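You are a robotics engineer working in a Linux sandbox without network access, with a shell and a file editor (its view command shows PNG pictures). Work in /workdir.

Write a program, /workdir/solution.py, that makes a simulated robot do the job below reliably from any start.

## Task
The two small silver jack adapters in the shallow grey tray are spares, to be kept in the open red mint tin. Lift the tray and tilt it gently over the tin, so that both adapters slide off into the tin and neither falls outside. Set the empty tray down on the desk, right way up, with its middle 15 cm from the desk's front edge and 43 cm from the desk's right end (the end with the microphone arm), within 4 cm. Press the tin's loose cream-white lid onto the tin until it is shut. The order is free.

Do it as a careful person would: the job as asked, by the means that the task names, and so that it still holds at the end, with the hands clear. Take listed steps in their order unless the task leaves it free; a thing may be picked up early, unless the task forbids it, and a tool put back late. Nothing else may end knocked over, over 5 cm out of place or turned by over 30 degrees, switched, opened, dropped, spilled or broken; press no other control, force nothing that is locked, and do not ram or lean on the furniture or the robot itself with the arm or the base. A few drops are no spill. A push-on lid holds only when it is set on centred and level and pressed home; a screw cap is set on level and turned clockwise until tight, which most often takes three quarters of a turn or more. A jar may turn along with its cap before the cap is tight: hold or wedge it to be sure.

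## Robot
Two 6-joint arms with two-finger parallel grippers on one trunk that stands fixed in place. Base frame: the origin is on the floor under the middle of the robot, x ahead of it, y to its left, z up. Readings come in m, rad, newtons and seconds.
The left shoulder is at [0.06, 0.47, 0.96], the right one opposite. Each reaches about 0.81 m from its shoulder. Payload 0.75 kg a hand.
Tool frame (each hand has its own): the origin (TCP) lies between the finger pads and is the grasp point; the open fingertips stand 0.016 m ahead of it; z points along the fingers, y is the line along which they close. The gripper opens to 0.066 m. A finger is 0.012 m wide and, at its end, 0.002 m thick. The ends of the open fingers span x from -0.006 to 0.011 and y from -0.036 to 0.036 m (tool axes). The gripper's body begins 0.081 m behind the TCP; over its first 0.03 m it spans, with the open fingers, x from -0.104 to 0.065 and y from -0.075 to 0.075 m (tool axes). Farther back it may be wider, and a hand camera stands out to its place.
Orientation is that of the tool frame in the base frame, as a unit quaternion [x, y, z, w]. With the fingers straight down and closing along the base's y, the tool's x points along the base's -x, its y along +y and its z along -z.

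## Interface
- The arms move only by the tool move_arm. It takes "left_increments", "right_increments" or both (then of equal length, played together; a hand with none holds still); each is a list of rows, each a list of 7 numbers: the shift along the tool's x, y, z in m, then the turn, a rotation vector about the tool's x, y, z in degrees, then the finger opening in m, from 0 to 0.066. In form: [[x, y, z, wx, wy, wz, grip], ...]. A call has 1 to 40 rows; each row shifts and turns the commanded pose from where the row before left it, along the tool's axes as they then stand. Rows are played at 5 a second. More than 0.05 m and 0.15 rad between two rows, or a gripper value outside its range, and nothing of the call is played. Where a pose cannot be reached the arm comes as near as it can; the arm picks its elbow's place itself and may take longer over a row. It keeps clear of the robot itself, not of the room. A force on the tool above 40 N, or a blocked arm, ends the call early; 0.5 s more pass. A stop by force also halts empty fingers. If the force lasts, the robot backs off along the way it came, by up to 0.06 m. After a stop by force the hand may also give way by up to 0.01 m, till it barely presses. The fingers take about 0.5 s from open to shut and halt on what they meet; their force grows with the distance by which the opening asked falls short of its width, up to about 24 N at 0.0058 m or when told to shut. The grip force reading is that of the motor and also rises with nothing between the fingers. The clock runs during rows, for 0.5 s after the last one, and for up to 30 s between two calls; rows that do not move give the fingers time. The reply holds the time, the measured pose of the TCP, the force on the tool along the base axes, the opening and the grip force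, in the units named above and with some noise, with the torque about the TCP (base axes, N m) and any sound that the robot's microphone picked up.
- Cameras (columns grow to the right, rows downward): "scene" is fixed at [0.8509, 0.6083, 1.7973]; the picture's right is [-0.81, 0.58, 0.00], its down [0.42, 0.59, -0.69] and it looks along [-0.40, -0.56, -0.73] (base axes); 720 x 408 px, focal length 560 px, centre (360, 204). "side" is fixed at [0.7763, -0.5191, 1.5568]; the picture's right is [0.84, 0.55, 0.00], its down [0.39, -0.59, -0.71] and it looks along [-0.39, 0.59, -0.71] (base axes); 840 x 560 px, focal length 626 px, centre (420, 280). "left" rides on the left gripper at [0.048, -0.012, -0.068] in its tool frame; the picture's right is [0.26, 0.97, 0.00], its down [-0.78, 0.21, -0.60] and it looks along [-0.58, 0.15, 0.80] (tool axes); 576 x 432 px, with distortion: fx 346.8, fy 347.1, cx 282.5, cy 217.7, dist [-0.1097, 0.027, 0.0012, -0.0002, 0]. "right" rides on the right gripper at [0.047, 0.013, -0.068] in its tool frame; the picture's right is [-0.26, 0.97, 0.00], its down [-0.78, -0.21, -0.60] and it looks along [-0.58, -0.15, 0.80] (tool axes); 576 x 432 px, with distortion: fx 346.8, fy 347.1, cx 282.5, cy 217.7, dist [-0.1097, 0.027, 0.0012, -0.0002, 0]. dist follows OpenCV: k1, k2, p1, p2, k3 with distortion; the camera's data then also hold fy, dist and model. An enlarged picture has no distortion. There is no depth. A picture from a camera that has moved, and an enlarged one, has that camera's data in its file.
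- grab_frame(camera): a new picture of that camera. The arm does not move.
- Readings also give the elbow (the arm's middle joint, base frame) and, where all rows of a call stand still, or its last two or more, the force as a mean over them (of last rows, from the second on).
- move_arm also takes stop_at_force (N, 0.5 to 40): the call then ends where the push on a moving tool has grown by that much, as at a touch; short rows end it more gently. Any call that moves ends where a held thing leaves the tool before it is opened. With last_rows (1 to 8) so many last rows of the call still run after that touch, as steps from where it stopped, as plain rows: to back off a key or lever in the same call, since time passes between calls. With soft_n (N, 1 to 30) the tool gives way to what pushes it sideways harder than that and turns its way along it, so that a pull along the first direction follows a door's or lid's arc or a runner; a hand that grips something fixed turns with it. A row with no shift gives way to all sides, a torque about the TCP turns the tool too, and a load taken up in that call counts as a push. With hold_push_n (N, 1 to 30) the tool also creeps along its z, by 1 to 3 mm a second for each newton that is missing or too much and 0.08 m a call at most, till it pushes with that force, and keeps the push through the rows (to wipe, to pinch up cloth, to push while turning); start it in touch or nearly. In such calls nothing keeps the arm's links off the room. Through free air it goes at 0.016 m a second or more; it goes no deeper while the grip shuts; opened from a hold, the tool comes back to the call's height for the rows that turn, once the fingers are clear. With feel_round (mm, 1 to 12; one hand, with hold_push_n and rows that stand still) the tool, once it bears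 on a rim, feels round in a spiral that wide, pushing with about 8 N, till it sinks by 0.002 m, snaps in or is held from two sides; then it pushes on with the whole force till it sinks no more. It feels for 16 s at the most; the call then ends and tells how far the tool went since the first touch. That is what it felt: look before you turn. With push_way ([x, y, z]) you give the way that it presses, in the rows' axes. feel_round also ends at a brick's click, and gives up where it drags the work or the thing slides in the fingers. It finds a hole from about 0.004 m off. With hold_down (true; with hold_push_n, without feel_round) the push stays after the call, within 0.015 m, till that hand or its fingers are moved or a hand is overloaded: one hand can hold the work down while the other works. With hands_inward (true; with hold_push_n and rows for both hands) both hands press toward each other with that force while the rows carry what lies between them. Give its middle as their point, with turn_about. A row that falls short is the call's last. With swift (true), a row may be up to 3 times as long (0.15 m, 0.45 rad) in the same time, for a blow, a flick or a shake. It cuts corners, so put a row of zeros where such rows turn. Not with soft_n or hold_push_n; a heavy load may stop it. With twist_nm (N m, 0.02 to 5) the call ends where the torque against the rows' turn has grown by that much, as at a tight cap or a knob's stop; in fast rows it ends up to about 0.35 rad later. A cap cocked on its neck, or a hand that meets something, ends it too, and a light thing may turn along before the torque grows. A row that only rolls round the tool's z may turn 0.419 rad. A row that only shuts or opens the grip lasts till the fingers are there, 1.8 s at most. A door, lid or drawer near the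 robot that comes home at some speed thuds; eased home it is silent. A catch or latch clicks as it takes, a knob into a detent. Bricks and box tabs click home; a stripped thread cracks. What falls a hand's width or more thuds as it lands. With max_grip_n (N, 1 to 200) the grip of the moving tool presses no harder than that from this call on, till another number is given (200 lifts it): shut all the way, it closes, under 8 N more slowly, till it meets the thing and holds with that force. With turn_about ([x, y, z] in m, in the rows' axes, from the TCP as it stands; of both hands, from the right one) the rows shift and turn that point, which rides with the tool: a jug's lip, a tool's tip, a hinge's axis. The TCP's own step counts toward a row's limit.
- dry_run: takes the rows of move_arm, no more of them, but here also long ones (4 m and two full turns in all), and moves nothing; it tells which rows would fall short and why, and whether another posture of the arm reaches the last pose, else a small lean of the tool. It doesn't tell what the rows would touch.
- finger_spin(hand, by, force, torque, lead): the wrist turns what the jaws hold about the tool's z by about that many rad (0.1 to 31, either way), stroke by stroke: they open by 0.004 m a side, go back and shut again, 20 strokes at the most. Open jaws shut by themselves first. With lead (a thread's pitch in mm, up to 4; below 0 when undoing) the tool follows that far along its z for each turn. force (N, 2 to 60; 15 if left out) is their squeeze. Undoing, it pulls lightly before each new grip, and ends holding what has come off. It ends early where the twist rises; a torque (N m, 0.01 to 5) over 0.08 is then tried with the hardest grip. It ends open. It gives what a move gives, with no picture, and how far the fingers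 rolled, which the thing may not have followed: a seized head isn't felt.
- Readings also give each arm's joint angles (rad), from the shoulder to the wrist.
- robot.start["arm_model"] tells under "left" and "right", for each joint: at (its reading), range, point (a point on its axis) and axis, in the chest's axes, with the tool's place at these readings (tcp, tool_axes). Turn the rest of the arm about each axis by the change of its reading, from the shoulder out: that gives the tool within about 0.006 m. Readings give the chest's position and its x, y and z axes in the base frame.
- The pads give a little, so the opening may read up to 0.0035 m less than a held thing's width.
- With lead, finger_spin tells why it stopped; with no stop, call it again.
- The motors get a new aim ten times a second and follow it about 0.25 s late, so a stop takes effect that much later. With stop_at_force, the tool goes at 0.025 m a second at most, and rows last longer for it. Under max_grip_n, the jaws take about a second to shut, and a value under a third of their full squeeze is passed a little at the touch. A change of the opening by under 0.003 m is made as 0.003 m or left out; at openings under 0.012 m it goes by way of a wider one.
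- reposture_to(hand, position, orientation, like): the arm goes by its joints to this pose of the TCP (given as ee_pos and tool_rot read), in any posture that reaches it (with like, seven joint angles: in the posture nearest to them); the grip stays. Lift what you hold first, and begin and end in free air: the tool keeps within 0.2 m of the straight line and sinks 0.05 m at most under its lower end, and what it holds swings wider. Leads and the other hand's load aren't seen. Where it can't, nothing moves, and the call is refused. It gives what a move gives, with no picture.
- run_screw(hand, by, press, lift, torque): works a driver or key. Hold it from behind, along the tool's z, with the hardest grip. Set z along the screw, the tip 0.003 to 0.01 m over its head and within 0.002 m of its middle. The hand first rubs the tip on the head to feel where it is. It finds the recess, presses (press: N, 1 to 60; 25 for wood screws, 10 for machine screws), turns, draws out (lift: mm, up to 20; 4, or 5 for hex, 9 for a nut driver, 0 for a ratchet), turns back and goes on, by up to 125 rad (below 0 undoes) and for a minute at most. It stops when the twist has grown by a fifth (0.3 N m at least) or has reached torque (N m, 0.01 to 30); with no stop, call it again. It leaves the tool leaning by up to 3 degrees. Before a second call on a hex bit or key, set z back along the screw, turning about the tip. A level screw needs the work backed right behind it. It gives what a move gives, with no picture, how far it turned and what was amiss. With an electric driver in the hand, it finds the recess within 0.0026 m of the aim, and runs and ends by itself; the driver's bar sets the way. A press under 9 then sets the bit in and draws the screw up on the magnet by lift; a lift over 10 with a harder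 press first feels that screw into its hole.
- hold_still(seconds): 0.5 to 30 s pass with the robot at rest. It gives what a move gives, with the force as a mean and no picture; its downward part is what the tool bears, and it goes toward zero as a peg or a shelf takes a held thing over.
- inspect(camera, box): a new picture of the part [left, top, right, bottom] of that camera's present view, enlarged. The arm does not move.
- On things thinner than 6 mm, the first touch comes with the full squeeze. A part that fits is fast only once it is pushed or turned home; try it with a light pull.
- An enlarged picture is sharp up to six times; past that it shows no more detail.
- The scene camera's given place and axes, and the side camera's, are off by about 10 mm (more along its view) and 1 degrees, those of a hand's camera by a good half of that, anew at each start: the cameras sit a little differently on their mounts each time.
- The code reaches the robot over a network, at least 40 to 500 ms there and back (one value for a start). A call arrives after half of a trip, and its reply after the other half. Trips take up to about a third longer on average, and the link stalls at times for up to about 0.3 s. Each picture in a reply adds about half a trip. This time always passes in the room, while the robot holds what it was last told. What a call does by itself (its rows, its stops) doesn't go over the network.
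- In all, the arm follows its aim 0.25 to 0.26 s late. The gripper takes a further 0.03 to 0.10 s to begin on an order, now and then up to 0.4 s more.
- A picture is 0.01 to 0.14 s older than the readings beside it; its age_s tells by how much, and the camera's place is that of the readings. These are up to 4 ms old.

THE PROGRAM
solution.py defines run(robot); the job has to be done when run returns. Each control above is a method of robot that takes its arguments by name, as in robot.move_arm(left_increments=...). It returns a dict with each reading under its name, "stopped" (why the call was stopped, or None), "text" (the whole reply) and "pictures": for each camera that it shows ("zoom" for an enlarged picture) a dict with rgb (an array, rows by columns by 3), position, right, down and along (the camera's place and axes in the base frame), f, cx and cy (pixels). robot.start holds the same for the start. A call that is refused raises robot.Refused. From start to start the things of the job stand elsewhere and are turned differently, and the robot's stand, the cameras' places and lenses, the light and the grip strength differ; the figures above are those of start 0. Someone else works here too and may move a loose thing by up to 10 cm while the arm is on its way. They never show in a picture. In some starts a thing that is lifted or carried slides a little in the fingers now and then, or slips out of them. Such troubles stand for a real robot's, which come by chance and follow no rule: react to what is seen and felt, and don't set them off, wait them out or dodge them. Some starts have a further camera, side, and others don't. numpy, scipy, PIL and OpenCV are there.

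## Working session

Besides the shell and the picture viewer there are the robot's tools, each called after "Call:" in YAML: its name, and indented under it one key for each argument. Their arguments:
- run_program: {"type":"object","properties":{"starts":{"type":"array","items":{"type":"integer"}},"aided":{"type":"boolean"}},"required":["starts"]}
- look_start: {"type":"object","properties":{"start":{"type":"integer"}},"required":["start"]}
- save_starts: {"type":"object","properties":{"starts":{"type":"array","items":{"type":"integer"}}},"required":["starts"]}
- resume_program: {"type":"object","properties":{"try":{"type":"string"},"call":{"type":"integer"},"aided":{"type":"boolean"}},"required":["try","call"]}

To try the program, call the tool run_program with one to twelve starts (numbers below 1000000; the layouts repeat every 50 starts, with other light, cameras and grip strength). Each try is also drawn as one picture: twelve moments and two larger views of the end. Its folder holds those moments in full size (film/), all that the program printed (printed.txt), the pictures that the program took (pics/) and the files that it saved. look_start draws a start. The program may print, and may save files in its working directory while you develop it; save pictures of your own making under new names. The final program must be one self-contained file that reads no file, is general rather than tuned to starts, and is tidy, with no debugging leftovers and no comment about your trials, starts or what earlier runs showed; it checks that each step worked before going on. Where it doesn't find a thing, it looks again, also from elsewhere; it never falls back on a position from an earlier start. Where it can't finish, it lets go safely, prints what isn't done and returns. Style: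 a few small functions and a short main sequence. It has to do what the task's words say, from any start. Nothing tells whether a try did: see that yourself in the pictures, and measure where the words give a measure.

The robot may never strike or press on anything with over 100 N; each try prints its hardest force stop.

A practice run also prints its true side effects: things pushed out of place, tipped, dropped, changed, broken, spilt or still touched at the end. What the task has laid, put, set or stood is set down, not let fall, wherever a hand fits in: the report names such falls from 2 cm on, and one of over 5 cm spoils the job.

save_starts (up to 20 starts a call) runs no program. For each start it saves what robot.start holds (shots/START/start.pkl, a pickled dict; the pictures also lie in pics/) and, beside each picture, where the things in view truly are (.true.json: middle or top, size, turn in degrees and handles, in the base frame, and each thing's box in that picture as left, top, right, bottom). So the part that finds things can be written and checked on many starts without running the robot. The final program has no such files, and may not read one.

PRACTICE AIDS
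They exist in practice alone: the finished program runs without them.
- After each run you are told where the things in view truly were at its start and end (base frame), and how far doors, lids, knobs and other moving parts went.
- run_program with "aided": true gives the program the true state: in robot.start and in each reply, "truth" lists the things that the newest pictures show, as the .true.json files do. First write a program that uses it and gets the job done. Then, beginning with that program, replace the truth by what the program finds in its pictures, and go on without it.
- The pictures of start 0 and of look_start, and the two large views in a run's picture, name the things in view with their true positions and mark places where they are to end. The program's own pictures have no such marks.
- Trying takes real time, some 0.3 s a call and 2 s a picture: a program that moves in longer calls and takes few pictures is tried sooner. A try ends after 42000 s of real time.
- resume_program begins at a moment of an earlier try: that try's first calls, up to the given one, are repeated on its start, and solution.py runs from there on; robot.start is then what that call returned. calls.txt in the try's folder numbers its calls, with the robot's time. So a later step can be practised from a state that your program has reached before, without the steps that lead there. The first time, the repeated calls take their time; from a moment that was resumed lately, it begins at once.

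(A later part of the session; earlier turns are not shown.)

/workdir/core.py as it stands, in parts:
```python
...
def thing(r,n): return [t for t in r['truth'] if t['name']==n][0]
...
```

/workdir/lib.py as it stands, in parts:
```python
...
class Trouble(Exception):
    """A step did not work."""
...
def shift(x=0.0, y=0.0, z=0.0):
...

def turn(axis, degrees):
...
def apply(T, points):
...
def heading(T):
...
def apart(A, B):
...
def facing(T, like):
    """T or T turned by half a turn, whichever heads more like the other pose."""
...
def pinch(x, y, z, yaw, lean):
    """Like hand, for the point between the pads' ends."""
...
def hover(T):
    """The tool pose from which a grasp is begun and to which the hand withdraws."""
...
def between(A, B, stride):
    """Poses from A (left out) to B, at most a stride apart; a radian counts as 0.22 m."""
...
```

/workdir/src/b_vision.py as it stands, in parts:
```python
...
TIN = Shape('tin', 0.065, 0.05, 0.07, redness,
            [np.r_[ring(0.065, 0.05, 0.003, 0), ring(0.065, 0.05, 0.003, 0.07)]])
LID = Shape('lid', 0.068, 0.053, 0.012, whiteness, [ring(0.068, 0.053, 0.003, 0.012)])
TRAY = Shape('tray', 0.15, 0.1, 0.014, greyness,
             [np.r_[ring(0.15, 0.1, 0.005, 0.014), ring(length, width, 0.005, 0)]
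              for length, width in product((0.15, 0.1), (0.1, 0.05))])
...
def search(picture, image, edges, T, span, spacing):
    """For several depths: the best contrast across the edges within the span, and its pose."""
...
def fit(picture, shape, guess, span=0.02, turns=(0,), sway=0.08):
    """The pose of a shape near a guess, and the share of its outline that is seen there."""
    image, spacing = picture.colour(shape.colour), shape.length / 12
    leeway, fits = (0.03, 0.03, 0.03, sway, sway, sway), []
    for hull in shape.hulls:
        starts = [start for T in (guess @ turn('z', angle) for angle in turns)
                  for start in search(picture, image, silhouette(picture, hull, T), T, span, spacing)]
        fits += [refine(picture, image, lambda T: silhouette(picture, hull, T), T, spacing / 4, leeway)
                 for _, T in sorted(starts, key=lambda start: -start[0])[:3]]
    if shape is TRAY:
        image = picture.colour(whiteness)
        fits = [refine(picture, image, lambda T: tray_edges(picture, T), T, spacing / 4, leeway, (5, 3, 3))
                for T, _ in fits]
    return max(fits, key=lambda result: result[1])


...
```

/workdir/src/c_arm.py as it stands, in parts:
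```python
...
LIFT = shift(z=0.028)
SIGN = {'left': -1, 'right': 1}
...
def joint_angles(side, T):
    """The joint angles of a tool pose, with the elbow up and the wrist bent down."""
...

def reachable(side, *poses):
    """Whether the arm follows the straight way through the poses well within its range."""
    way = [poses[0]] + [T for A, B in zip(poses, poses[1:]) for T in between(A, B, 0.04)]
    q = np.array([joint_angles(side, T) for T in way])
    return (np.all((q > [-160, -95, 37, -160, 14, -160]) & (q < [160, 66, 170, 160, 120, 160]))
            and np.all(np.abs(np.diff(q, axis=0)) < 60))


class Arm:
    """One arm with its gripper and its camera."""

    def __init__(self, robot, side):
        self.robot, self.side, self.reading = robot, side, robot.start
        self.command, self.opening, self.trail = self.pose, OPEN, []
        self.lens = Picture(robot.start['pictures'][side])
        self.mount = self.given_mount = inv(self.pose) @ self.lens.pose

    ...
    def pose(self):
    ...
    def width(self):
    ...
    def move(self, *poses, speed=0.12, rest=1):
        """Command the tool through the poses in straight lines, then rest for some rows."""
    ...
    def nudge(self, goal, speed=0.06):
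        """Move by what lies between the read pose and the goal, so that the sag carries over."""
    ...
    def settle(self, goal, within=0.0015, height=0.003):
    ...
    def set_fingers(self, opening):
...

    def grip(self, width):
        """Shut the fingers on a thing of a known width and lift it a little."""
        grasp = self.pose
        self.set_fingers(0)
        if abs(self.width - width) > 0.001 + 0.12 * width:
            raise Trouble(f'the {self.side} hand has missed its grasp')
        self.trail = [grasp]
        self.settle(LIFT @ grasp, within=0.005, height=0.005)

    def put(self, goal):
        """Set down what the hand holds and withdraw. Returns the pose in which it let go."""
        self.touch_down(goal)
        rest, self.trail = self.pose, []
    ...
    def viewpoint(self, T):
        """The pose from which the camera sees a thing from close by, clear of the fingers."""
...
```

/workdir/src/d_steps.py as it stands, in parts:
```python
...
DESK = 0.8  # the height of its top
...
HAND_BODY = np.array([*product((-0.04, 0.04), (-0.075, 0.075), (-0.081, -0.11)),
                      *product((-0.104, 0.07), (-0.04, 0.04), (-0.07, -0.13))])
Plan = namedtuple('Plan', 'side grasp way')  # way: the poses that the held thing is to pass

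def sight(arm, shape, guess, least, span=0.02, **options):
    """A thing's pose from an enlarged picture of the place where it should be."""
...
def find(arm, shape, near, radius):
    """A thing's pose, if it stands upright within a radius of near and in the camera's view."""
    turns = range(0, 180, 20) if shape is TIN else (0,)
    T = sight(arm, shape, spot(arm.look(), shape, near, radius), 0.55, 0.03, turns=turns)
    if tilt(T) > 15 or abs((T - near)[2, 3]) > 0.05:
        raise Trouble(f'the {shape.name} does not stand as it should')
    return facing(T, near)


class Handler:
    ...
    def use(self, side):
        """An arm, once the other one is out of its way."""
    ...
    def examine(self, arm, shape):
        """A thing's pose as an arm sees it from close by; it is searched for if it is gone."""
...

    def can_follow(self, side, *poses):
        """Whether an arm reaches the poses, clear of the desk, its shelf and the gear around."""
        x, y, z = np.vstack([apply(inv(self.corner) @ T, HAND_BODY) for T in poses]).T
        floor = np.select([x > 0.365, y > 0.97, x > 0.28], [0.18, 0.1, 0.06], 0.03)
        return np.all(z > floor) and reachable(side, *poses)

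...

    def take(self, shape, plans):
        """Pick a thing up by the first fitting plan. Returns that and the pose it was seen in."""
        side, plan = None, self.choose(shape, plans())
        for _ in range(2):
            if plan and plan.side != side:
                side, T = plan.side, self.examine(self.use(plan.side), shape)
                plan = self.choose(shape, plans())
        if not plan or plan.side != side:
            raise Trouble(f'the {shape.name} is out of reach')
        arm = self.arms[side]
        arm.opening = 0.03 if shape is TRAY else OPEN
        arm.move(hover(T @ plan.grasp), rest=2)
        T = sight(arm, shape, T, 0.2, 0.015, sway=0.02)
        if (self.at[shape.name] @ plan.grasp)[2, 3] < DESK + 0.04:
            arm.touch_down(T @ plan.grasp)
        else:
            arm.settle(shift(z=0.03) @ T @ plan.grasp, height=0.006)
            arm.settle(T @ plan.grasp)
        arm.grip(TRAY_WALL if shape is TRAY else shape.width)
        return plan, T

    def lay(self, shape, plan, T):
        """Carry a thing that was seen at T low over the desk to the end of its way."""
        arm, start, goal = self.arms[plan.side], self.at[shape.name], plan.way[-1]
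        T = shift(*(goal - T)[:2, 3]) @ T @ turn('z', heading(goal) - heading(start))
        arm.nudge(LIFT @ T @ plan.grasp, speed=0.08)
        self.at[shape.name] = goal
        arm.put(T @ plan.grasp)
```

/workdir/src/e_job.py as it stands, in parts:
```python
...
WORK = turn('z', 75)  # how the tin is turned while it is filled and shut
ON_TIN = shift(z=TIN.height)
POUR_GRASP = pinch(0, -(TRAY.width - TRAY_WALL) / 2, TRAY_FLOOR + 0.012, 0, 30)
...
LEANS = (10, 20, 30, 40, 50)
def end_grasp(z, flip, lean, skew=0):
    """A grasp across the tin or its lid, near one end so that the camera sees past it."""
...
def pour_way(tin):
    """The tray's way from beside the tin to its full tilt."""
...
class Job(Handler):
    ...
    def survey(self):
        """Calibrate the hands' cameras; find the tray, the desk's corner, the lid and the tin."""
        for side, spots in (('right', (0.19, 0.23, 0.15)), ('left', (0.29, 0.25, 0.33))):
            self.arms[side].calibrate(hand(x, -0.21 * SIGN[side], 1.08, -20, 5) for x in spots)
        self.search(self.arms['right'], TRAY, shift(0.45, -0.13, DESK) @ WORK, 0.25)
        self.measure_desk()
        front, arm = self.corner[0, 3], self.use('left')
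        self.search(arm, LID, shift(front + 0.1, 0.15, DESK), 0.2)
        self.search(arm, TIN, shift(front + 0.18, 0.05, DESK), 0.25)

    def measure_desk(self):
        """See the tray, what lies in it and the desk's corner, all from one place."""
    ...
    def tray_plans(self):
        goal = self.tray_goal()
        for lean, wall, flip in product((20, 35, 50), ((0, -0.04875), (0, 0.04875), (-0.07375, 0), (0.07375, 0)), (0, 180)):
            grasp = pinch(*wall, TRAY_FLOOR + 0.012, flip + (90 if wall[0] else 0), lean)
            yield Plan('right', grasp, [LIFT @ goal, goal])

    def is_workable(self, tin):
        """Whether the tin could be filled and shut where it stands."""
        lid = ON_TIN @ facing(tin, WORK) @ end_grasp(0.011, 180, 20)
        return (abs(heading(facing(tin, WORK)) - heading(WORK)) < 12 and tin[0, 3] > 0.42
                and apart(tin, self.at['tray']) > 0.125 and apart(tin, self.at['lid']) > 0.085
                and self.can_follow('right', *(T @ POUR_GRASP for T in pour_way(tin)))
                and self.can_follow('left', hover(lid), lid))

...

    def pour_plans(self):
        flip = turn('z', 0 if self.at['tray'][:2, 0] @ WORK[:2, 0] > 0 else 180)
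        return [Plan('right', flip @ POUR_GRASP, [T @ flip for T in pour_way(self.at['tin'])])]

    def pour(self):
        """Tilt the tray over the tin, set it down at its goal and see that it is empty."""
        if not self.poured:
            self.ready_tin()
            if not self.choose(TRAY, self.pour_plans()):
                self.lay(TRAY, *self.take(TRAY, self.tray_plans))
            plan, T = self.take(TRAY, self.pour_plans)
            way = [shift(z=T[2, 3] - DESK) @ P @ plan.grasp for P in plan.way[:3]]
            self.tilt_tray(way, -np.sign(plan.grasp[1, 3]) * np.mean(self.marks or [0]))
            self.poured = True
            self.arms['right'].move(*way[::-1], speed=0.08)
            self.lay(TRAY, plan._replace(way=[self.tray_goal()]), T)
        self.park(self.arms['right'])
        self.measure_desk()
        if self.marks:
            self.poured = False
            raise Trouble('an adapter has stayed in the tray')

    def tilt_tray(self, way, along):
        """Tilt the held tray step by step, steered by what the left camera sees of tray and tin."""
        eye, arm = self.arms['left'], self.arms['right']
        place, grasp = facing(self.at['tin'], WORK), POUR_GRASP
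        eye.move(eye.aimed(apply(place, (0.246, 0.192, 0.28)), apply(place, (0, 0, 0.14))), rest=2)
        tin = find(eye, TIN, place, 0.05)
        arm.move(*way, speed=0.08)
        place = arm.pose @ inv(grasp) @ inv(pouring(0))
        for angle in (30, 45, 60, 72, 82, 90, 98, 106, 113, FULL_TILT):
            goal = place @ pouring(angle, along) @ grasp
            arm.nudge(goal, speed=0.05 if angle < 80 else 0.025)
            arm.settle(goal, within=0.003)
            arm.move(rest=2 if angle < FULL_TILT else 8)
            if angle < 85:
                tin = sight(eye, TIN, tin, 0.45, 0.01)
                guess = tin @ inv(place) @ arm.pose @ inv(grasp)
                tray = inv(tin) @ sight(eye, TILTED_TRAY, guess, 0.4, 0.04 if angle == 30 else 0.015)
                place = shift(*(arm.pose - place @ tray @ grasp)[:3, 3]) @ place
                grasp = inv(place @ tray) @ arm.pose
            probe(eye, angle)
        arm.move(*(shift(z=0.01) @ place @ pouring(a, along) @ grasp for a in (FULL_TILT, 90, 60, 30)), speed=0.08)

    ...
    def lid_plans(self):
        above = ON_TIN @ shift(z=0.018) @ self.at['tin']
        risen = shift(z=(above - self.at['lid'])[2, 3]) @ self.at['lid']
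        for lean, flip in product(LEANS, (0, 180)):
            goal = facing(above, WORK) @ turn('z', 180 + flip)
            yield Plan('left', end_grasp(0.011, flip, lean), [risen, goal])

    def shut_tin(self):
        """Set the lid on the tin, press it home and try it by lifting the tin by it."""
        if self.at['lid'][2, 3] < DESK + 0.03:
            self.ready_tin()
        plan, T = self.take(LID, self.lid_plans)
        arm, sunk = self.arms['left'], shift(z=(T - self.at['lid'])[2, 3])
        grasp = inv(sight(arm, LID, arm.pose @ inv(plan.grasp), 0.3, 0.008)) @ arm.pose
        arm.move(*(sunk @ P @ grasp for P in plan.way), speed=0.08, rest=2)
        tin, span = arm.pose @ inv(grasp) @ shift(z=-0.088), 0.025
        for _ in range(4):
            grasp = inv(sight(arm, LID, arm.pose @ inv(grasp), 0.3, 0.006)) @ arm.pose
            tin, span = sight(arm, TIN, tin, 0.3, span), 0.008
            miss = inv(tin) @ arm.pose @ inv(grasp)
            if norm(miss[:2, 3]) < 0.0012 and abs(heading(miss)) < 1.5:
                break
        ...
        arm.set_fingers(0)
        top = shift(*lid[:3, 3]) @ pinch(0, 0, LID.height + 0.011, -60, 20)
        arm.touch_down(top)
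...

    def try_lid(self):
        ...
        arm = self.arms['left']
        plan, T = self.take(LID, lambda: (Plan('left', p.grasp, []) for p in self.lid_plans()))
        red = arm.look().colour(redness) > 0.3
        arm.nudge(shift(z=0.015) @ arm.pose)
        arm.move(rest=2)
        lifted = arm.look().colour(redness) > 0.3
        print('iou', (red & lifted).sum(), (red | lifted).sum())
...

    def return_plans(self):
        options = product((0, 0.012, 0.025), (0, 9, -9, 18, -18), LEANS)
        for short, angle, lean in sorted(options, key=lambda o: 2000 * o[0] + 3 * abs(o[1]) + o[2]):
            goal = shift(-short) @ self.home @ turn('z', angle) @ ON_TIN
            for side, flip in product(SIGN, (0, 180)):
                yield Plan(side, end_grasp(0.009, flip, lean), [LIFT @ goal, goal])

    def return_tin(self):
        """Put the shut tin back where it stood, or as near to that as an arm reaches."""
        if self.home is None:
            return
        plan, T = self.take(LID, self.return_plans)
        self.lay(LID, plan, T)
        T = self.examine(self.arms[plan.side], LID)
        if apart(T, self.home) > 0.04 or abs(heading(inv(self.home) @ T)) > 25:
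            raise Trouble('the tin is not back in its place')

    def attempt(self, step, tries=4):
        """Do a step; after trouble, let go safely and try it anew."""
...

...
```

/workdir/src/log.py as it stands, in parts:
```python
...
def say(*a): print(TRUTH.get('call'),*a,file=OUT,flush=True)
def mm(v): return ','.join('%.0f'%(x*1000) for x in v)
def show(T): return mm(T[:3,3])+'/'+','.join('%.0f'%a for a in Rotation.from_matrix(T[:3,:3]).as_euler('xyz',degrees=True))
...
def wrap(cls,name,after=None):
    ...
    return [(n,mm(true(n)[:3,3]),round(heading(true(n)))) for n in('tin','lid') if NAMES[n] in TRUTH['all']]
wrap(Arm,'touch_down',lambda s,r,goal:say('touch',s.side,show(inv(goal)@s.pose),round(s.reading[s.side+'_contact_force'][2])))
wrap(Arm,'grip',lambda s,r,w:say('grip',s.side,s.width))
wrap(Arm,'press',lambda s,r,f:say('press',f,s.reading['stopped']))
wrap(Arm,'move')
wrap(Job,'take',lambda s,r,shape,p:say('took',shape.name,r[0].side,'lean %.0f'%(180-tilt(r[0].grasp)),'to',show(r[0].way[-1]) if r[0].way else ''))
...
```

```bash
cd /workdir; python3 - <<'E'
s=open('src/b_vision.py').read()
s=s.replace("key=lambda start: -start[0])[:3]]","key=lambda start: -start[0])[:6]]")
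open('src/b_vision.py','w').write(s)

s=open('src/c_arm.py').read()
old=s[s.index("def reachable"):s.index("class Arm")]
s=s.replace(old,'''def stretch(side, *poses):
    """By how many degrees the elbow is too straight for ease on a way; inf if out of range."""
    way = [poses[0]] + [T for A, B in zip(poses, poses[1:]) for T in between(A, B, 0.04)]
    q = np.array([joint_angles(side, T) for T in way])
    inside = (q > [-160, -95, 37, -160, 14, -160]) & (q < [160, 66, 170, 160, 120, 160])
    if inside.all() and np.all(np.abs(np.diff(q, axis=0)) < 60):
        return max(62 - q[:, 2].min(), 0)
    return np.inf


''')
old=s[s.index("    def grip"):s.index("    def put")]
s=s.replace(old,'''    def grip(self, width):
        """Shut the fingers on a thing of a known width."""
        self.set_fingers(0)
        if abs(self.width - width) > 0.001 + 0.12 * width:
            raise Trouble(f'the {self.side} hand has missed its grasp')
        self.trail = [self.pose]

    def lift(self):
        self.settle(LIFT @ self.pose, within=0.005, height=0.005)
        self.move()

''')
s=s.replace("else 5\n","else 8\n")
open('src/c_arm.py','w').write(s)

s=open('src/d_steps.py').read()
s=s.replace("Plan = namedtuple('Plan', 'side grasp way')  # way: the poses that the held thing is to pass",
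"# A way to move a thing: the arm, its pose in the thing's frame, the poses that the thing is to\n# pass, and a cost for ranking.\nPlan = namedtuple('Plan', 'side grasp way cost', defaults=[0])")
s=s.replace("turns = range(0, 180, 20) if shape is TIN else (0,)","turns = range(0, 180, 10) if shape is TIN else (-5, 0, 5)")
s=s.replace("0.55, 0.03, turns=turns","0.55, 0.025, turns=turns")
old=s[s.index("    def can_follow"):s.index("    def take")]
s=s.replace(old,'''    def strain(self, side, *poses):
        """Like stretch, and inf too if the hand would meet the desk, its shelf or the gear around."""
        x, y, z = np.vstack([apply(inv(self.corner) @ T, HAND_BODY) for T in poses]).T
        floor = np.select([x > 0.365, y > 0.97, x > 0.28], [0.18, 0.1, 0.06], 0.03)
        return stretch(side, *poses) if np.all(z > floor) else np.inf

    def choose(self, shape, plans):
        """The easiest of the plans, or None if none can be carried out."""
        T, best, least = self.at[shape.name], None, np.inf
        for plan in sorted(plans, key=lambda plan: plan.cost):
            if plan.cost < least:
                poses = [P @ plan.grasp for P in (T, LIFT @ T, *plan.way)]
                view = self.arms[plan.side].viewpoint(T)
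                cost = plan.cost + 2 * self.strain(plan.side, view, hover(poses[0]), *poses)
                if cost < least:
                    best, least = plan, cost
        return best

''')
s=s.replace('"""Pick a thing up by the first fitting plan.','"""Grasp a thing by the easiest plan.')
s=s.replace("""        arm.nudge(LIFT @ T @ plan.grasp, speed=0.08)
""","""        arm.nudge(LIFT @ T @ plan.grasp, speed=0.08)
""")
old=s[s.index("    def lay("):]
s=s.replace(old,'''    def lay(self, shape, plan, T):
        """Carry a held thing, seen at T before, low over the desk to the end of its way."""
        arm, start, goal = self.arms[plan.side], self.at[shape.name], plan.way[-1]
        T = shift(*(goal - T)[:2, 3]) @ T @ turn('z', heading(goal) - heading(start))
        arm.nudge(LIFT @ T @ plan.grasp, speed=0.08)
        arm.put(T @ plan.grasp)
        self.at[shape.name] = goal

    def carry(self, shape, plans):
        """Move a thing. Returns the arm that did it and where the thing stood."""
        plan, T = self.take(shape, plans)
        arm, start = self.arms[plan.side], self.at[shape.name]
        arm.lift()
        self.lay(shape, plan, T)
        return arm, start


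''')
open('src/d_steps.py','w').write(s)

s=open('src/e_job.py').read()
s=s.replace("self.lay(TRAY, *self.take(TRAY, self.tray_plans))","self.carry(TRAY, self.tray_plans)")
s=s.replace("""        self.measure_desk()
        front, arm""","""        self.measure_desk()
        self.examine(self.arms['right'], TRAY)
        front, arm""")
s=s.replace("""        self.search(arm, TIN, shift(front + 0.18, 0.05, DESK), 0.25)
""","""        self.search(arm, TIN, shift(front + 0.18, 0.05, DESK), 0.25)
        self.examine(arm, LID)
""")
s=s.replace("yield Plan('right', grasp, [LIFT @ goal, goal])","yield Plan('right', grasp, [LIFT @ goal, goal], lean + 30 * abs(np.sign(wall[0])))")
old=s[s.index("    def is_workable"):s.index("    def pour_plans")]
s=s.replace(old,'''    def bother(self, tin):
        """How hard it is to fill and shut the tin at a pose: 0 at best, inf if it cannot be done."""
        tin = facing(tin, WORK)
        lid = ON_TIN @ tin @ end_grasp(0.011, 180, 30)
        crowding = max(0.16 - apart(tin, self.at['tray']), 0.115 - apart(tin, self.at['lid']), 0)
        if abs(heading(tin) - heading(WORK)) > 15 or tin[0, 3] < 0.42 or crowding > 0.035:
            return np.inf
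        return (600 * crowding + self.strain('left', LIFT @ lid, lid)
                + self.strain('right', *(T @ POUR_GRASP for T in pour_way(tin))))

    def tin_plans(self):
        spots = [shift(x, y, DESK) @ WORK for x in (0.445, 0.47) for y in np.arange(-0.12, 0.12, 0.01)]
        work = min(spots, key=self.bother)
        for skew, lean, side, flip in product((0, 10, -10, 20, -20), LEANS, SIGN, (0, 180)):
            goal = work @ turn('z', flip + 180 * (side == 'left'))
            cost = lean + 3 * abs(skew) + self.bother(work)
            yield Plan(side, end_grasp(0.052, flip, lean, skew), [LIFT @ goal, goal], cost)

    def ready_tin(self):
        """Bring the tin to where both arms reach it well."""
        for _ in range(3):
            if self.bother(self.at['tin']) < 30:
                self.examine(self.use('left'), TIN)
                if self.bother(self.at['tin']) < 30:
                    return
            _, start = self.carry(TIN, self.tin_plans)
            if self.home is None:
                self.home = start
        raise Trouble('the tin does not get to a good place')

''')
s=s.replace("""        work = min(spots, key=self.bother)
""","""        bother, work = min(((self.bother(T), T) for T in spots), key=lambda pair: pair[0])
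""").replace("+ self.bother(work)","+ bother")
s=s.replace("""        arm.move(*way, speed=0.08)
        place =""","""        arm.lift()
        arm.move(*way, speed=0.08)
        place =""")
s=s.replace("yield Plan('left', end_grasp(0.011, flip, lean), [risen, goal])","yield Plan('left', end_grasp(0.011, flip, lean), [risen, goal], lean)")
s=s.replace("""        grasp = inv(sight(arm, LID, arm.pose @ inv(plan.grasp), 0.3, 0.008)) @ arm.pose
""","""        arm.lift()
        grasp = inv(sight(arm, LID, arm.pose @ inv(plan.grasp), 0.3, 0.008)) @ arm.pose
""")
s=s.replace("pinch(0, 0, LID.height + 0.011, -60, 20)","pinch(0, 0, LID.height + 0.011, -55, 25)")
s=s.replace("(Plan('left', p.grasp, []) for p in self.lid_plans())","(plan._replace(way=[]) for plan in self.lid_plans())")
s=s.replace("""        arm.nudge(shift(z=0.015) @ arm.pose)
        arm.move(rest=2)
""","""        arm.lift()
""")
old=s[s.index("    def return_plans"):s.index("    def attempt")]
s=s.replace(old,'''    def return_plans(self):
        for short, angle in product((0, 0.012, 0.025), (0, 9, -9, 18, -18)):
            goal = shift(-short) @ self.home @ turn('z', angle) @ ON_TIN
            for lean, side, flip in product(LEANS, SIGN, (0, 180)):
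                cost = lean + 2000 * short + 3 * abs(angle)
                yield Plan(side, end_grasp(0.009, flip, lean), [LIFT @ goal, goal], cost)

    def return_tin(self):
        """Put the shut tin back where it stood, or as near to that as an arm reaches."""
        if self.home is not None:
            arm, _ = self.carry(LID, self.return_plans)
            T = self.examine(arm, LID)
            if apart(T, self.home) > 0.04 or abs(heading(inv(self.home) @ T)) > 25:
                raise Trouble('the tin is not back in its place')

''')
open('src/e_job.py','w').write(s)
s=open('src/log.py').read()
s=s.replace("wrap(Arm,'move')","""MOV=open('moves.txt','w')
def mv(s,r,*a,**k):
    f=sys._getframe(2);n=f.f_code.co_name+'<'+f.f_back.f_code.co_name+'<'+f.f_back.f_back.f_code.co_name
    print(TRUTH['call'],s.side[0],n,'pose',','.join('%.1f'%(x*1000) for x in s.pose[:3,3]),'cmd-pose',mm((s.command-s.pose)[:3,3]),'F',np.round(s.reading[s.side+'_contact_force']).astype(int).tolist(),'q',np.degrees(s.reading[s.side+'_joint angles']).round().astype(int).tolist(),'w',s.width,file=MOV,flush=True)
wrap(Arm,'move',mv)""")
s=s.replace("say('touch',s.side,show(inv(goal)@s.pose)","say('touch',s.side,mm((s.pose-goal)[:3,3])")
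open('src/log.py','w').write(s)
E
./mk.sh log; sed -i 's/j.is_workable(j.at\[.tin.\])/round(min(999,j.bother(j.at["tin"])))/; s/for s in (0,2.*/for s in (0,1,3,6,12,15,20,21,22,25,36,38,39):/' t13.py; python3 t13.py
```

```text
0 999 ('left', 50, array([0.445, 0.01 ]))  pour True True True  back ('left', 50, np.float64(0.0), 9) 0.7
1 999 ('right', 40, array([ 0.445, -0.01 ]))  pour True True True  back ('right', 40, np.float64(0.0), 0) 0.3
3 999 ('left', 20, array([ 0.445, -0.01 ]))  pour True True True  back ('left', 30, np.float64(0.0), 0) 0.1
6 999 ('right', 40, array([ 0.445, -0.   ]))  pour True True True  back ('right', 40, np.float64(0.0), 0) 0.1
12 999 ('left', 10, array([ 0.445, -0.01 ]))  pour True True True  back ('left', 10, np.float64(0.0), 0) 0.1
15 999 ('left', 40, array([ 0.445, -0.01 ]))  pour True True True  back ('left', 40, np.float64(0.0), 0) 0.3
20 999 ('left', 10, array([ 0.445, -0.02 ]))  pour True True True  back ('left', 10, np.float64(0.0), 0) 0.1
21 999 ('left', 40, array([ 0.445, -0.01 ]))  pour True True True  back ('left', 50, np.float64(0.0), 0) 0.2
22 999 ('right', 40, array([ 0.445, -0.01 ]))  pour True True True  back ('right', 40, np.float64(0.0), 0) 0.2
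25 999 ('right', 50, array([0.445, 0.01 ]))  pour True True True  back ('right', 50, np.float64(0.0), 0) 0.4
36 999 ('right', 50, array([ 0.445, -0.02 ]))  pour True True True  back ('right', 50, np.float64(0.0), 0) 0.4
38 999 ('left', 30, array([ 0.445, -0.01 ]))  pour True True True  back ('left', 30, np.float64(0.012), 0) 0.1
39 999 ('left', 20, array([ 0.445, -0.01 ]))  pour True True True  back ('left', 30, np.float64(0.0), 0) 0.1
```

Call:
run_program:
  starts: [3]
  aided: true

```text
start 3: the program ran to its end; ended at 467 s after 401 calls; force stops 1, the hardest at 40 N; side effects: none; picture: runs/016_start3/film.png
truly, at the start (base frame, m): badge blank tray middle [0.45, -0.13, 0.807], turned -90.0 degrees; mint tin middle [0.351, 0.049, 0.835], turned 151.0 degrees; jack adapter middle [0.45, -0.146, 0.809], turned -90.0 degrees; jack adapter middle [0.459, -0.121, 0.809], turned -90.0 degrees; studio desk top [0.47, 0.04, 0.8], turned -90.0 degrees; microphone boom middle [0.472, -0.286, 1.223], turned to 45.0 degrees (shut -5.0, open 45.0); mint tin lid middle [0.45, 0.15, 0.806], turned -90.0 degrees; headphones middle [0.471, 0.394, 0.842], turned -70.0 degrees; gate pedal footswitch middle [0.616, -0.142, 0.847], slid to -0.0 (shut 0.0, open 0.004)
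truly, at the end (base frame, m): badge blank tray middle [0.429, -0.23, 0.807], turned -106.0 degrees; mint tin middle [0.357, 0.047, 0.835], turned 151.0 degrees; jack adapter middle [0.36, 0.059, 0.808], turned 145.0 degrees; jack adapter middle [0.351, 0.036, 0.808], turned 142.0 degrees; studio desk top [0.47, 0.04, 0.8], turned -90.0 degrees; headphones middle [0.471, 0.394, 0.842], turned -70.0 degrees; mint tin lid middle [0.357, 0.047, 0.876], turned -30.0 degrees; microphone arm middle [0.344, -0.579, 0.965], turned to -20.0 degrees (shut -20.0, open 80.0); microphone boom middle [0.472, -0.286, 1.223], turned to 45.0 degrees (shut -5.0, open 45.0); computer mouse middle [0.39, -0.43, 0.679], turned -98.0 degrees; right arrow key middle [0.317, -0.041, 0.678], slid to -0.0 (shut 0.0, open 0.002); down arrow key middle [0.317, -0.022, 0.678], slid to -0.0 (shut 0.0, open 0.002); headphone lead middle [0.446, 0.573, 0.808]; up arrow key middle [0.337, -0.022, 0.678], slid to -0.0 (shut 0.0, open 0.002); computer keyboard middle [0.359, 0.12, 0.667], turned -90.0 degrees; left arrow key middle [0.317, -0.002, 0.678], slid to -0.0 (shut 0.0, open 0.002)
truly, parts that move: microphone boom turns from -5 (shut) to 45 (open) degrees: 45 at the start, 45 to 45 on the way, 45 at the end; gate pedal footswitch slides from 0 (shut) to 4 (open) mm: -0 at the start, -0 to -0 on the way, -0 at the end; microphone arm turns from -20 (shut) to 80 (open) degrees: -20 at the start, -20 to -20 on the way, -20 at the end; function key slides from 0 (shut) to 2 (open) mm: -0 at the start, -0 to -0 on the way, -0 at the end; v key slides from 0 (shut) to 2 (open) mm: -0 at the start, -0 to -0 on the way, -0 at the end; c key slides from 0 (shut) to 2 (open) mm: -0 at the start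, -0 to -0 on the way, -0 at the end; left alt key slides from 0 (shut) to 2 (open) mm: -0 at the start, -0 to -0 on the way, -0 at the end; space bar slides from 0 (shut) to 2 (open) mm: -0 at the start, -0 to -0 on the way, -0 at the end
iou 15725 22946
Trouble: the lid does not hold.
iou 18178 20833
The job is done.
```

```bash
cd /workdir; grep -v 'tilt_tray\|POUR' runs/016_start3/trace.txt | cut -c1-130 | sed -n '10,200p'
```

```text
26 #9 examine lid 0.94 456,148,797/2,1,-90 G 3,-0,-3 E 6,-2,-3/0
26 ==== STEP survey True [('tin', '351,49,800', 151), ('lid', '450,150,800', -90)]
29 #10 examine tin 0.89 359,44,796/1,-2,-29 G -9,12,-4 E 7,-6,-4/0
31 #11 take tin 0.80 358,44,797/1,-2,-29 G -1,1,1 E 5,-5,-3/0
39 grip left 0.049
39 took tin left lean 20 to 445,30,800/0,0,-105
64 touch left 1,-1,-4 2
71 #12 examine tin 0.88 454,31,797/2,1,-105 G -6,10,-3 E 7,-5,-3/1
75 #13 examine tray 0.78 456,-131,795/-0,1,89 G -3,-4,-5 E 6,-1,-5/-1
77 #14 take tray 0.47 447,-126,795/1,3,89 G -9,6,-1 E -3,5,-5/-1
85 touch right -1,-0,-1 1
86 grip right 0.0022
86 took tray right lean 30 to 454,32,930/-120,-0,75
159 touch right 0,1,-1 3
169 #26 measure_desk tray 0.72 454,-256,801/-1,0,70 G -7,-3,1 E 25,-26,1/-4
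171 #28 marks 0 
171 DESK 284,-677,800/0,0,-4 tray rel 140,432,0/0,0,74 true 139,440
171 ==== STEP pour True [('tin', '438,36,800', 79), ('lid', '450,150,800', -90)]
171 ==== STEP place_tray True [('tin', '438,36,800', 79), ('lid', '450,150,800', -90)]
175 #29 examine tin 0.90 447,32,797/2,1,-101 G -4,9,-3 E 8,-5,-3/0
178 #30 examine lid 0.93 455,148,798/2,1,-90 G 2,-0,-2 E 5,-2,-2/0
180 #31 take lid 0.95 451,146,792/1,0,-90 G -4,-1,-5 E 1,-4,-8/0
188 touch left -1,-1,2 8
189 grip left 0.0518
189 took lid left lean 20 to 447,32,888/0,0,-101
193 #32 shut_tin lid 0.68 448,143,822/1,0,-90 G 0,-2,-1 E -1,-6,-6/-0
195 #33 shut_tin lid 0.64 448,32,882/0,-0,-101 G -0,-0,-0 E -2,-7,-8/0
196 #34 shut_tin tin 0.47 439,31,793/1,1,-100 G -10,-1,-1 E 0,-6,-7/1
204 #35 shut_tin lid 0.63 438,30,881/1,1,-100 G 0,0,-0 E -1,-7,-8/1
205 #36 shut_tin tin 0.36 438,35,793/1,3,-101 G -0,4,0 E 0,-4,-7/0
212 #37 shut_tin lid 0.61 437,31,884/1,3,-100 G 0,-0,0 E -1,-7,-7/1
213 #38 shut_tin tin 0.38 439,35,793/1,3,-100 G 1,-0,0 E 1,-4,-7/1
225 touch left -1,-2,-0 3
237 touch left -0,-1,11 -1
239 press 24 None
243 #39 examine lid 0.96 441,37,869/2,1,-100 G 2,2,-1 E 6,-3,-2/0
245 #40 take lid 0.93 436,34,863/1,0,-99 G -5,-3,-5 E 1,-5,-8/1
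249 grip left 0.0518
249 took lid left lean 20 to 
269 touch left -2,-1,-0 1
279 #41 examine lid 0.98 438,36,867/2,1,-101 G 3,-0,-3 E 6,-2,-3/0
281 #42 take lid 0.92 433,33,862/1,0,-101 G -5,-3,-6 E 1,-5,-8/0
285 grip left 0.0518
285 took lid left lean 20 to 439,35,888/0,0,-100
290 #43 shut_tin lid 0.63 433,30,893/1,-1,-100 G -0,-1,0 E -1,-5,-7/1
292 #44 shut_tin lid 0.64 437,34,880/-0,1,-101 G -0,-2,-0 E -1,-7,-7/0
293 #45 shut_tin tin 0.43 433,35,794/1,1,-98 G -4,-0,1 E 0,-5,-6/2
298 #46 shut_tin lid 0.61 430,35,880/1,1,-98 G 0,0,0 E -2,-7,-7/1
299 #47 shut_tin tin 0.43 433,36,794/1,1,-99 G 0,0,0 E 0,-5,-6/1
312 touch left 1,-1,-0 6
332 touch left 0,0,3 2
333 move TROUBLE the left arm stopped: stopped in row 13 (left hand): the force on the tool passed its limit at 40 N (the readings
333 press 32 stopped in row 13 (left hand): the force on the tool passed its limit at 40 N (the readings are from after the stop);
338 #48 examine lid 0.97 434,42,867/2,1,-100 G 4,-0,-3 E 5,-2,-3/1
340 #49 take lid 0.94 429,39,862/1,0,-100 G -5,-2,-5 E 1,-5,-8/1
344 grip left 0.0519
344 took lid left lean 20 to 
363 touch left 0,-2,-1 4
367 ==== STEP shut_tin True [('tin', '430,42,800', 79), ('lid', '430,42,870', -101)]
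370 #50 examine lid 0.96 436,40,868/2,1,-101 G 2,1,-2 E 6,-2,-2/0
372 #51 take lid 0.94 431,37,862/1,0,-101 G -5,-2,-6 E 1,-5,-8/0
376 grip left 0.0519
376 took lid left lean 20 to 359,44,870/0,0,-29
393 touch left -0,-1,3 3
400 #52 examine lid 0.98 364,42,866/2,-2,-29 G 5,-4,-4 E 6,-5,-4/1
400 ==== STEP return_tin True [('tin', '357,47,800', 151), ('lid', '357,47,870', -30)]
```

```bash
cd /workdir; awk '($1>=40&&$1<=64)||($1>=197&&$1<=239)' runs/016_start3/moves.txt | sed 's/nudge<//; s/ q .*//; s/, /,/g; s/pose //; s/<g<.* \([0-9.]*,[0-9.]*,[0-9.]*\) cmd/ \1 cmd/' | cut -c1-90
```

```text
40 l settle<lift 331.2,63.7,861.3 cmd-pose 2,-5,18 F [-1,2,-11]
41 l settle<lift 335.6,55.8,887.3 cmd-pose 2,-4,18 F [1,-2,-9]
42 l lift<carry<ready_tin 336.6,54.9,889.7 cmd-pose 1,-3,15 F [5,-10,-6]
43 l lay<carry 447.5,50.0,906.4 cmd-pose 2,0,-2 F [-21,17,-2]
44 l settle<touch_down 453.3,51.7,882.0 cmd-pose -2,1,-8 F [4,-2,6]
45 l settle<touch_down 448.1,54.2,870.8 cmd-pose -2,0,-2 F [9,-6,4]
46 l settle<touch_down 447.8,54.5,870.5 cmd-pose -1,-1,5 F [5,-4,1]
47 l settle<touch_down 447.2,54.4,870.2 cmd-pose 0,-3,11 F [1,0,-4]
48 l settle<touch_down 447.1,53.7,871.9 cmd-pose 2,-3,16 F [-7,6,-8]
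49 l settle<touch_down 447.7,51.6,873.4 cmd-pose 3,-2,20 F [14,-13,-3]
50 l settle<touch_down 448.0,52.3,874.9 cmd-pose 3,-1,22 F [13,-12,-7]
51 l touch_down<g 449.4,52.1,874.1 cmd-pose 2,-0,18 F [22,-20,-4]
52 l touch_down<g 449.3,52.9,873.0 cmd-pose 2,0,15 F [10,-9,-3]
53 l touch_down<g 449.2,53.5,871.6 cmd-pose 1,-0,13 F [16,-17,-1]
54 l touch_down<g 449.1,53.7,871.1 cmd-pose 0,-1,9 F [9,-7,-2]
55 l touch_down<g 449.2,53.6,871.2 cmd-pose -0,-2,5 F [3,-3,1]
56 l touch_down<g 448.1,52.3,871.9 cmd-pose 0,-1,1 F [-3,2,2]
57 l touch_down<g 448.9,52.0,872.0 cmd-pose -0,0,-4 F [-10,9,1]
58 l touch_down<g 449.2,53.6,868.5 cmd-pose -1,-0,-4 F [-13,12,1]
59 l touch_down<g 449.7,53.6,867.2 cmd-pose -2,-1,-7 F [0,1,6]
60 l touch_down<g 448.8,53.1,863.2 cmd-pose -2,-1,-7 F [0,2,4]
61 l touch_down<g 449.0,52.7,859.5 cmd-pose -3,-1,-7 F [-1,2,5]
62 l touch_down<g 449.9,52.2,857.8 cmd-pose -4,0,-9 F [6,-4,8]
63 l touch_down<g 449.9,51.5,857.5 cmd-pose -5,2,-13 F [16,-12,15]
64 l touch_down 449.2,52.0,857.1 cmd-pose -3,0,-5 F [-6,8,2]
197 l settle<shut_tin 443.8,54.7,895.3 cmd-pose -3,-0,5 F [14,-12,2]
198 l settle<shut_tin 440.5,56.5,889.3 cmd-pose -2,-1,18 F [22,-19,-1]
199 l settle<shut_tin 439.8,55.7,898.3 cmd-pose 1,-1,22 F [9,-8,-5]
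200 l settle<shut_tin 441.1,55.0,903.1 cmd-pose 2,-1,21 F [-4,3,-8]
201 l settle<shut_tin 441.2,54.9,903.7 cmd-pose 3,-0,20 F [7,-6,-5]
202 l settle<shut_tin 442.1,55.5,904.2 cmd-pose 3,-0,18 F [7,-8,-4]
203 l shut_tin<attempt<g 442.3,55.5,904.5 cmd-pose 2,-0,18 F [8,-7,-4]
206 l settle<shut_tin 444.2,58.3,903.6 cmd-pose -2,-2,17 F [9,-7,-4]
207 l settle<shut_tin 439.4,56.4,903.1 cmd-pose -1,-2,17 F [4,-4,-6]
208 l settle<shut_tin 438.7,56.7,903.6 cmd-pose 1,-2,17 F [-1,2,-7]
209 l settle<shut_tin 438.7,56.3,904.7 cmd-pose 2,-2,15 F [-7,7,-7]
210 l settle<shut_tin 440.2,56.5,906.0 cmd-pose 2,-2,12 F [-8,8,-6]
211 l shut_tin<attempt<g 440.5,55.6,907.9 cmd-pose 2,-1,10 F [-11,10,-6]
214 l settle<touch_down 441.7,54.9,908.6 cmd-pose 1,1,5 F [10,-11,2]
215 l settle<touch_down 441.6,57.6,902.3 cmd-pose -0,0,6 F [13,-13,2]
216 l touch_down<g 441.3,58.0,901.4 cmd-pose -1,-0,3 F [5,-6,1]
217 l touch_down<g 441.7,58.0,899.9 cmd-pose -2,-1,1 F [11,-8,4]
218 l touch_down<g 441.6,58.0,899.8 cmd-pose -3,-2,-3 F [-12,11,0]
219 l touch_down<g 441.9,56.4,899.1 cmd-pose -4,-2,-7 F [2,-1,6]
220 l touch_down<g 440.8,56.3,895.5 cmd-pose -4,-1,-7 F [-2,2,4]
221 l touch_down<g 440.0,56.5,892.5 cmd-pose -4,-0,-8 F [4,-3,7]
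222 l touch_down<g 440.1,56.7,888.7 cmd-pose -3,0,-8 F [0,1,6]
223 l touch_down<g 440.9,54.9,887.0 cmd-pose -4,3,-11 F [15,-10,14]
224 l touch_down<g 440.9,54.7,886.9 cmd-pose -4,5,-14 F [10,-9,15]
225 l touch_down 439.7,55.6,887.3 cmd-pose -3,1,-7 F [-11,10,3]
226 l set_fingers<put<shut_tin 439.6,55.7,887.4 cmd-pose -3,1,-7 F [0,-1,0]
227 l settle<put 435.5,59.5,895.5 cmd-pose 1,-3,15 F [-9,7,-7]
228 l settle<put 438.4,55.5,907.5 cmd-pose 3,-2,25 F [-2,1,-9]
229 l settle<put 439.1,54.7,918.1 cmd-pose 3,-2,24 F [-1,1,-9]
230 l put<shut_tin<attempt 437.4,62.1,919.3 cmd-pose 3,-0,22 F [2,-2,-8]
231 l set_fingers<shut_tin<attempt 437.5,63.1,920.4 cmd-pose 3,-1,21 F [7,-7,-4]
232 l settle<touch_down 437.2,35.3,916.4 cmd-pose -1,-2,18 F [15,-15,-2]
233 l settle<touch_down 434.4,34.6,912.1 cmd-pose -2,-2,19 F [17,-19,-1]
234 l touch_down<g 432.4,33.5,908.9 cmd-pose -2,-1,18 F [17,-19,-2]
235 l touch_down<g 432.3,33.5,909.0 cmd-pose -1,0,14 F [8,-10,-2]
236 l touch_down<g 432.7,33.9,909.0 cmd-pose -0,1,10 F [0,-2,-3]
237 l touch_down 432.8,33.9,908.7 cmd-pose -2,-1,18 F [16,-18,-1]
238 l press 421.6,43.7,900.4 cmd-pose -5,9,-21 F [12,-16,14]
239 l press 427.2,35.0,909.7 cmd-pose 4,-2,17 F [1,-4,-4]
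```

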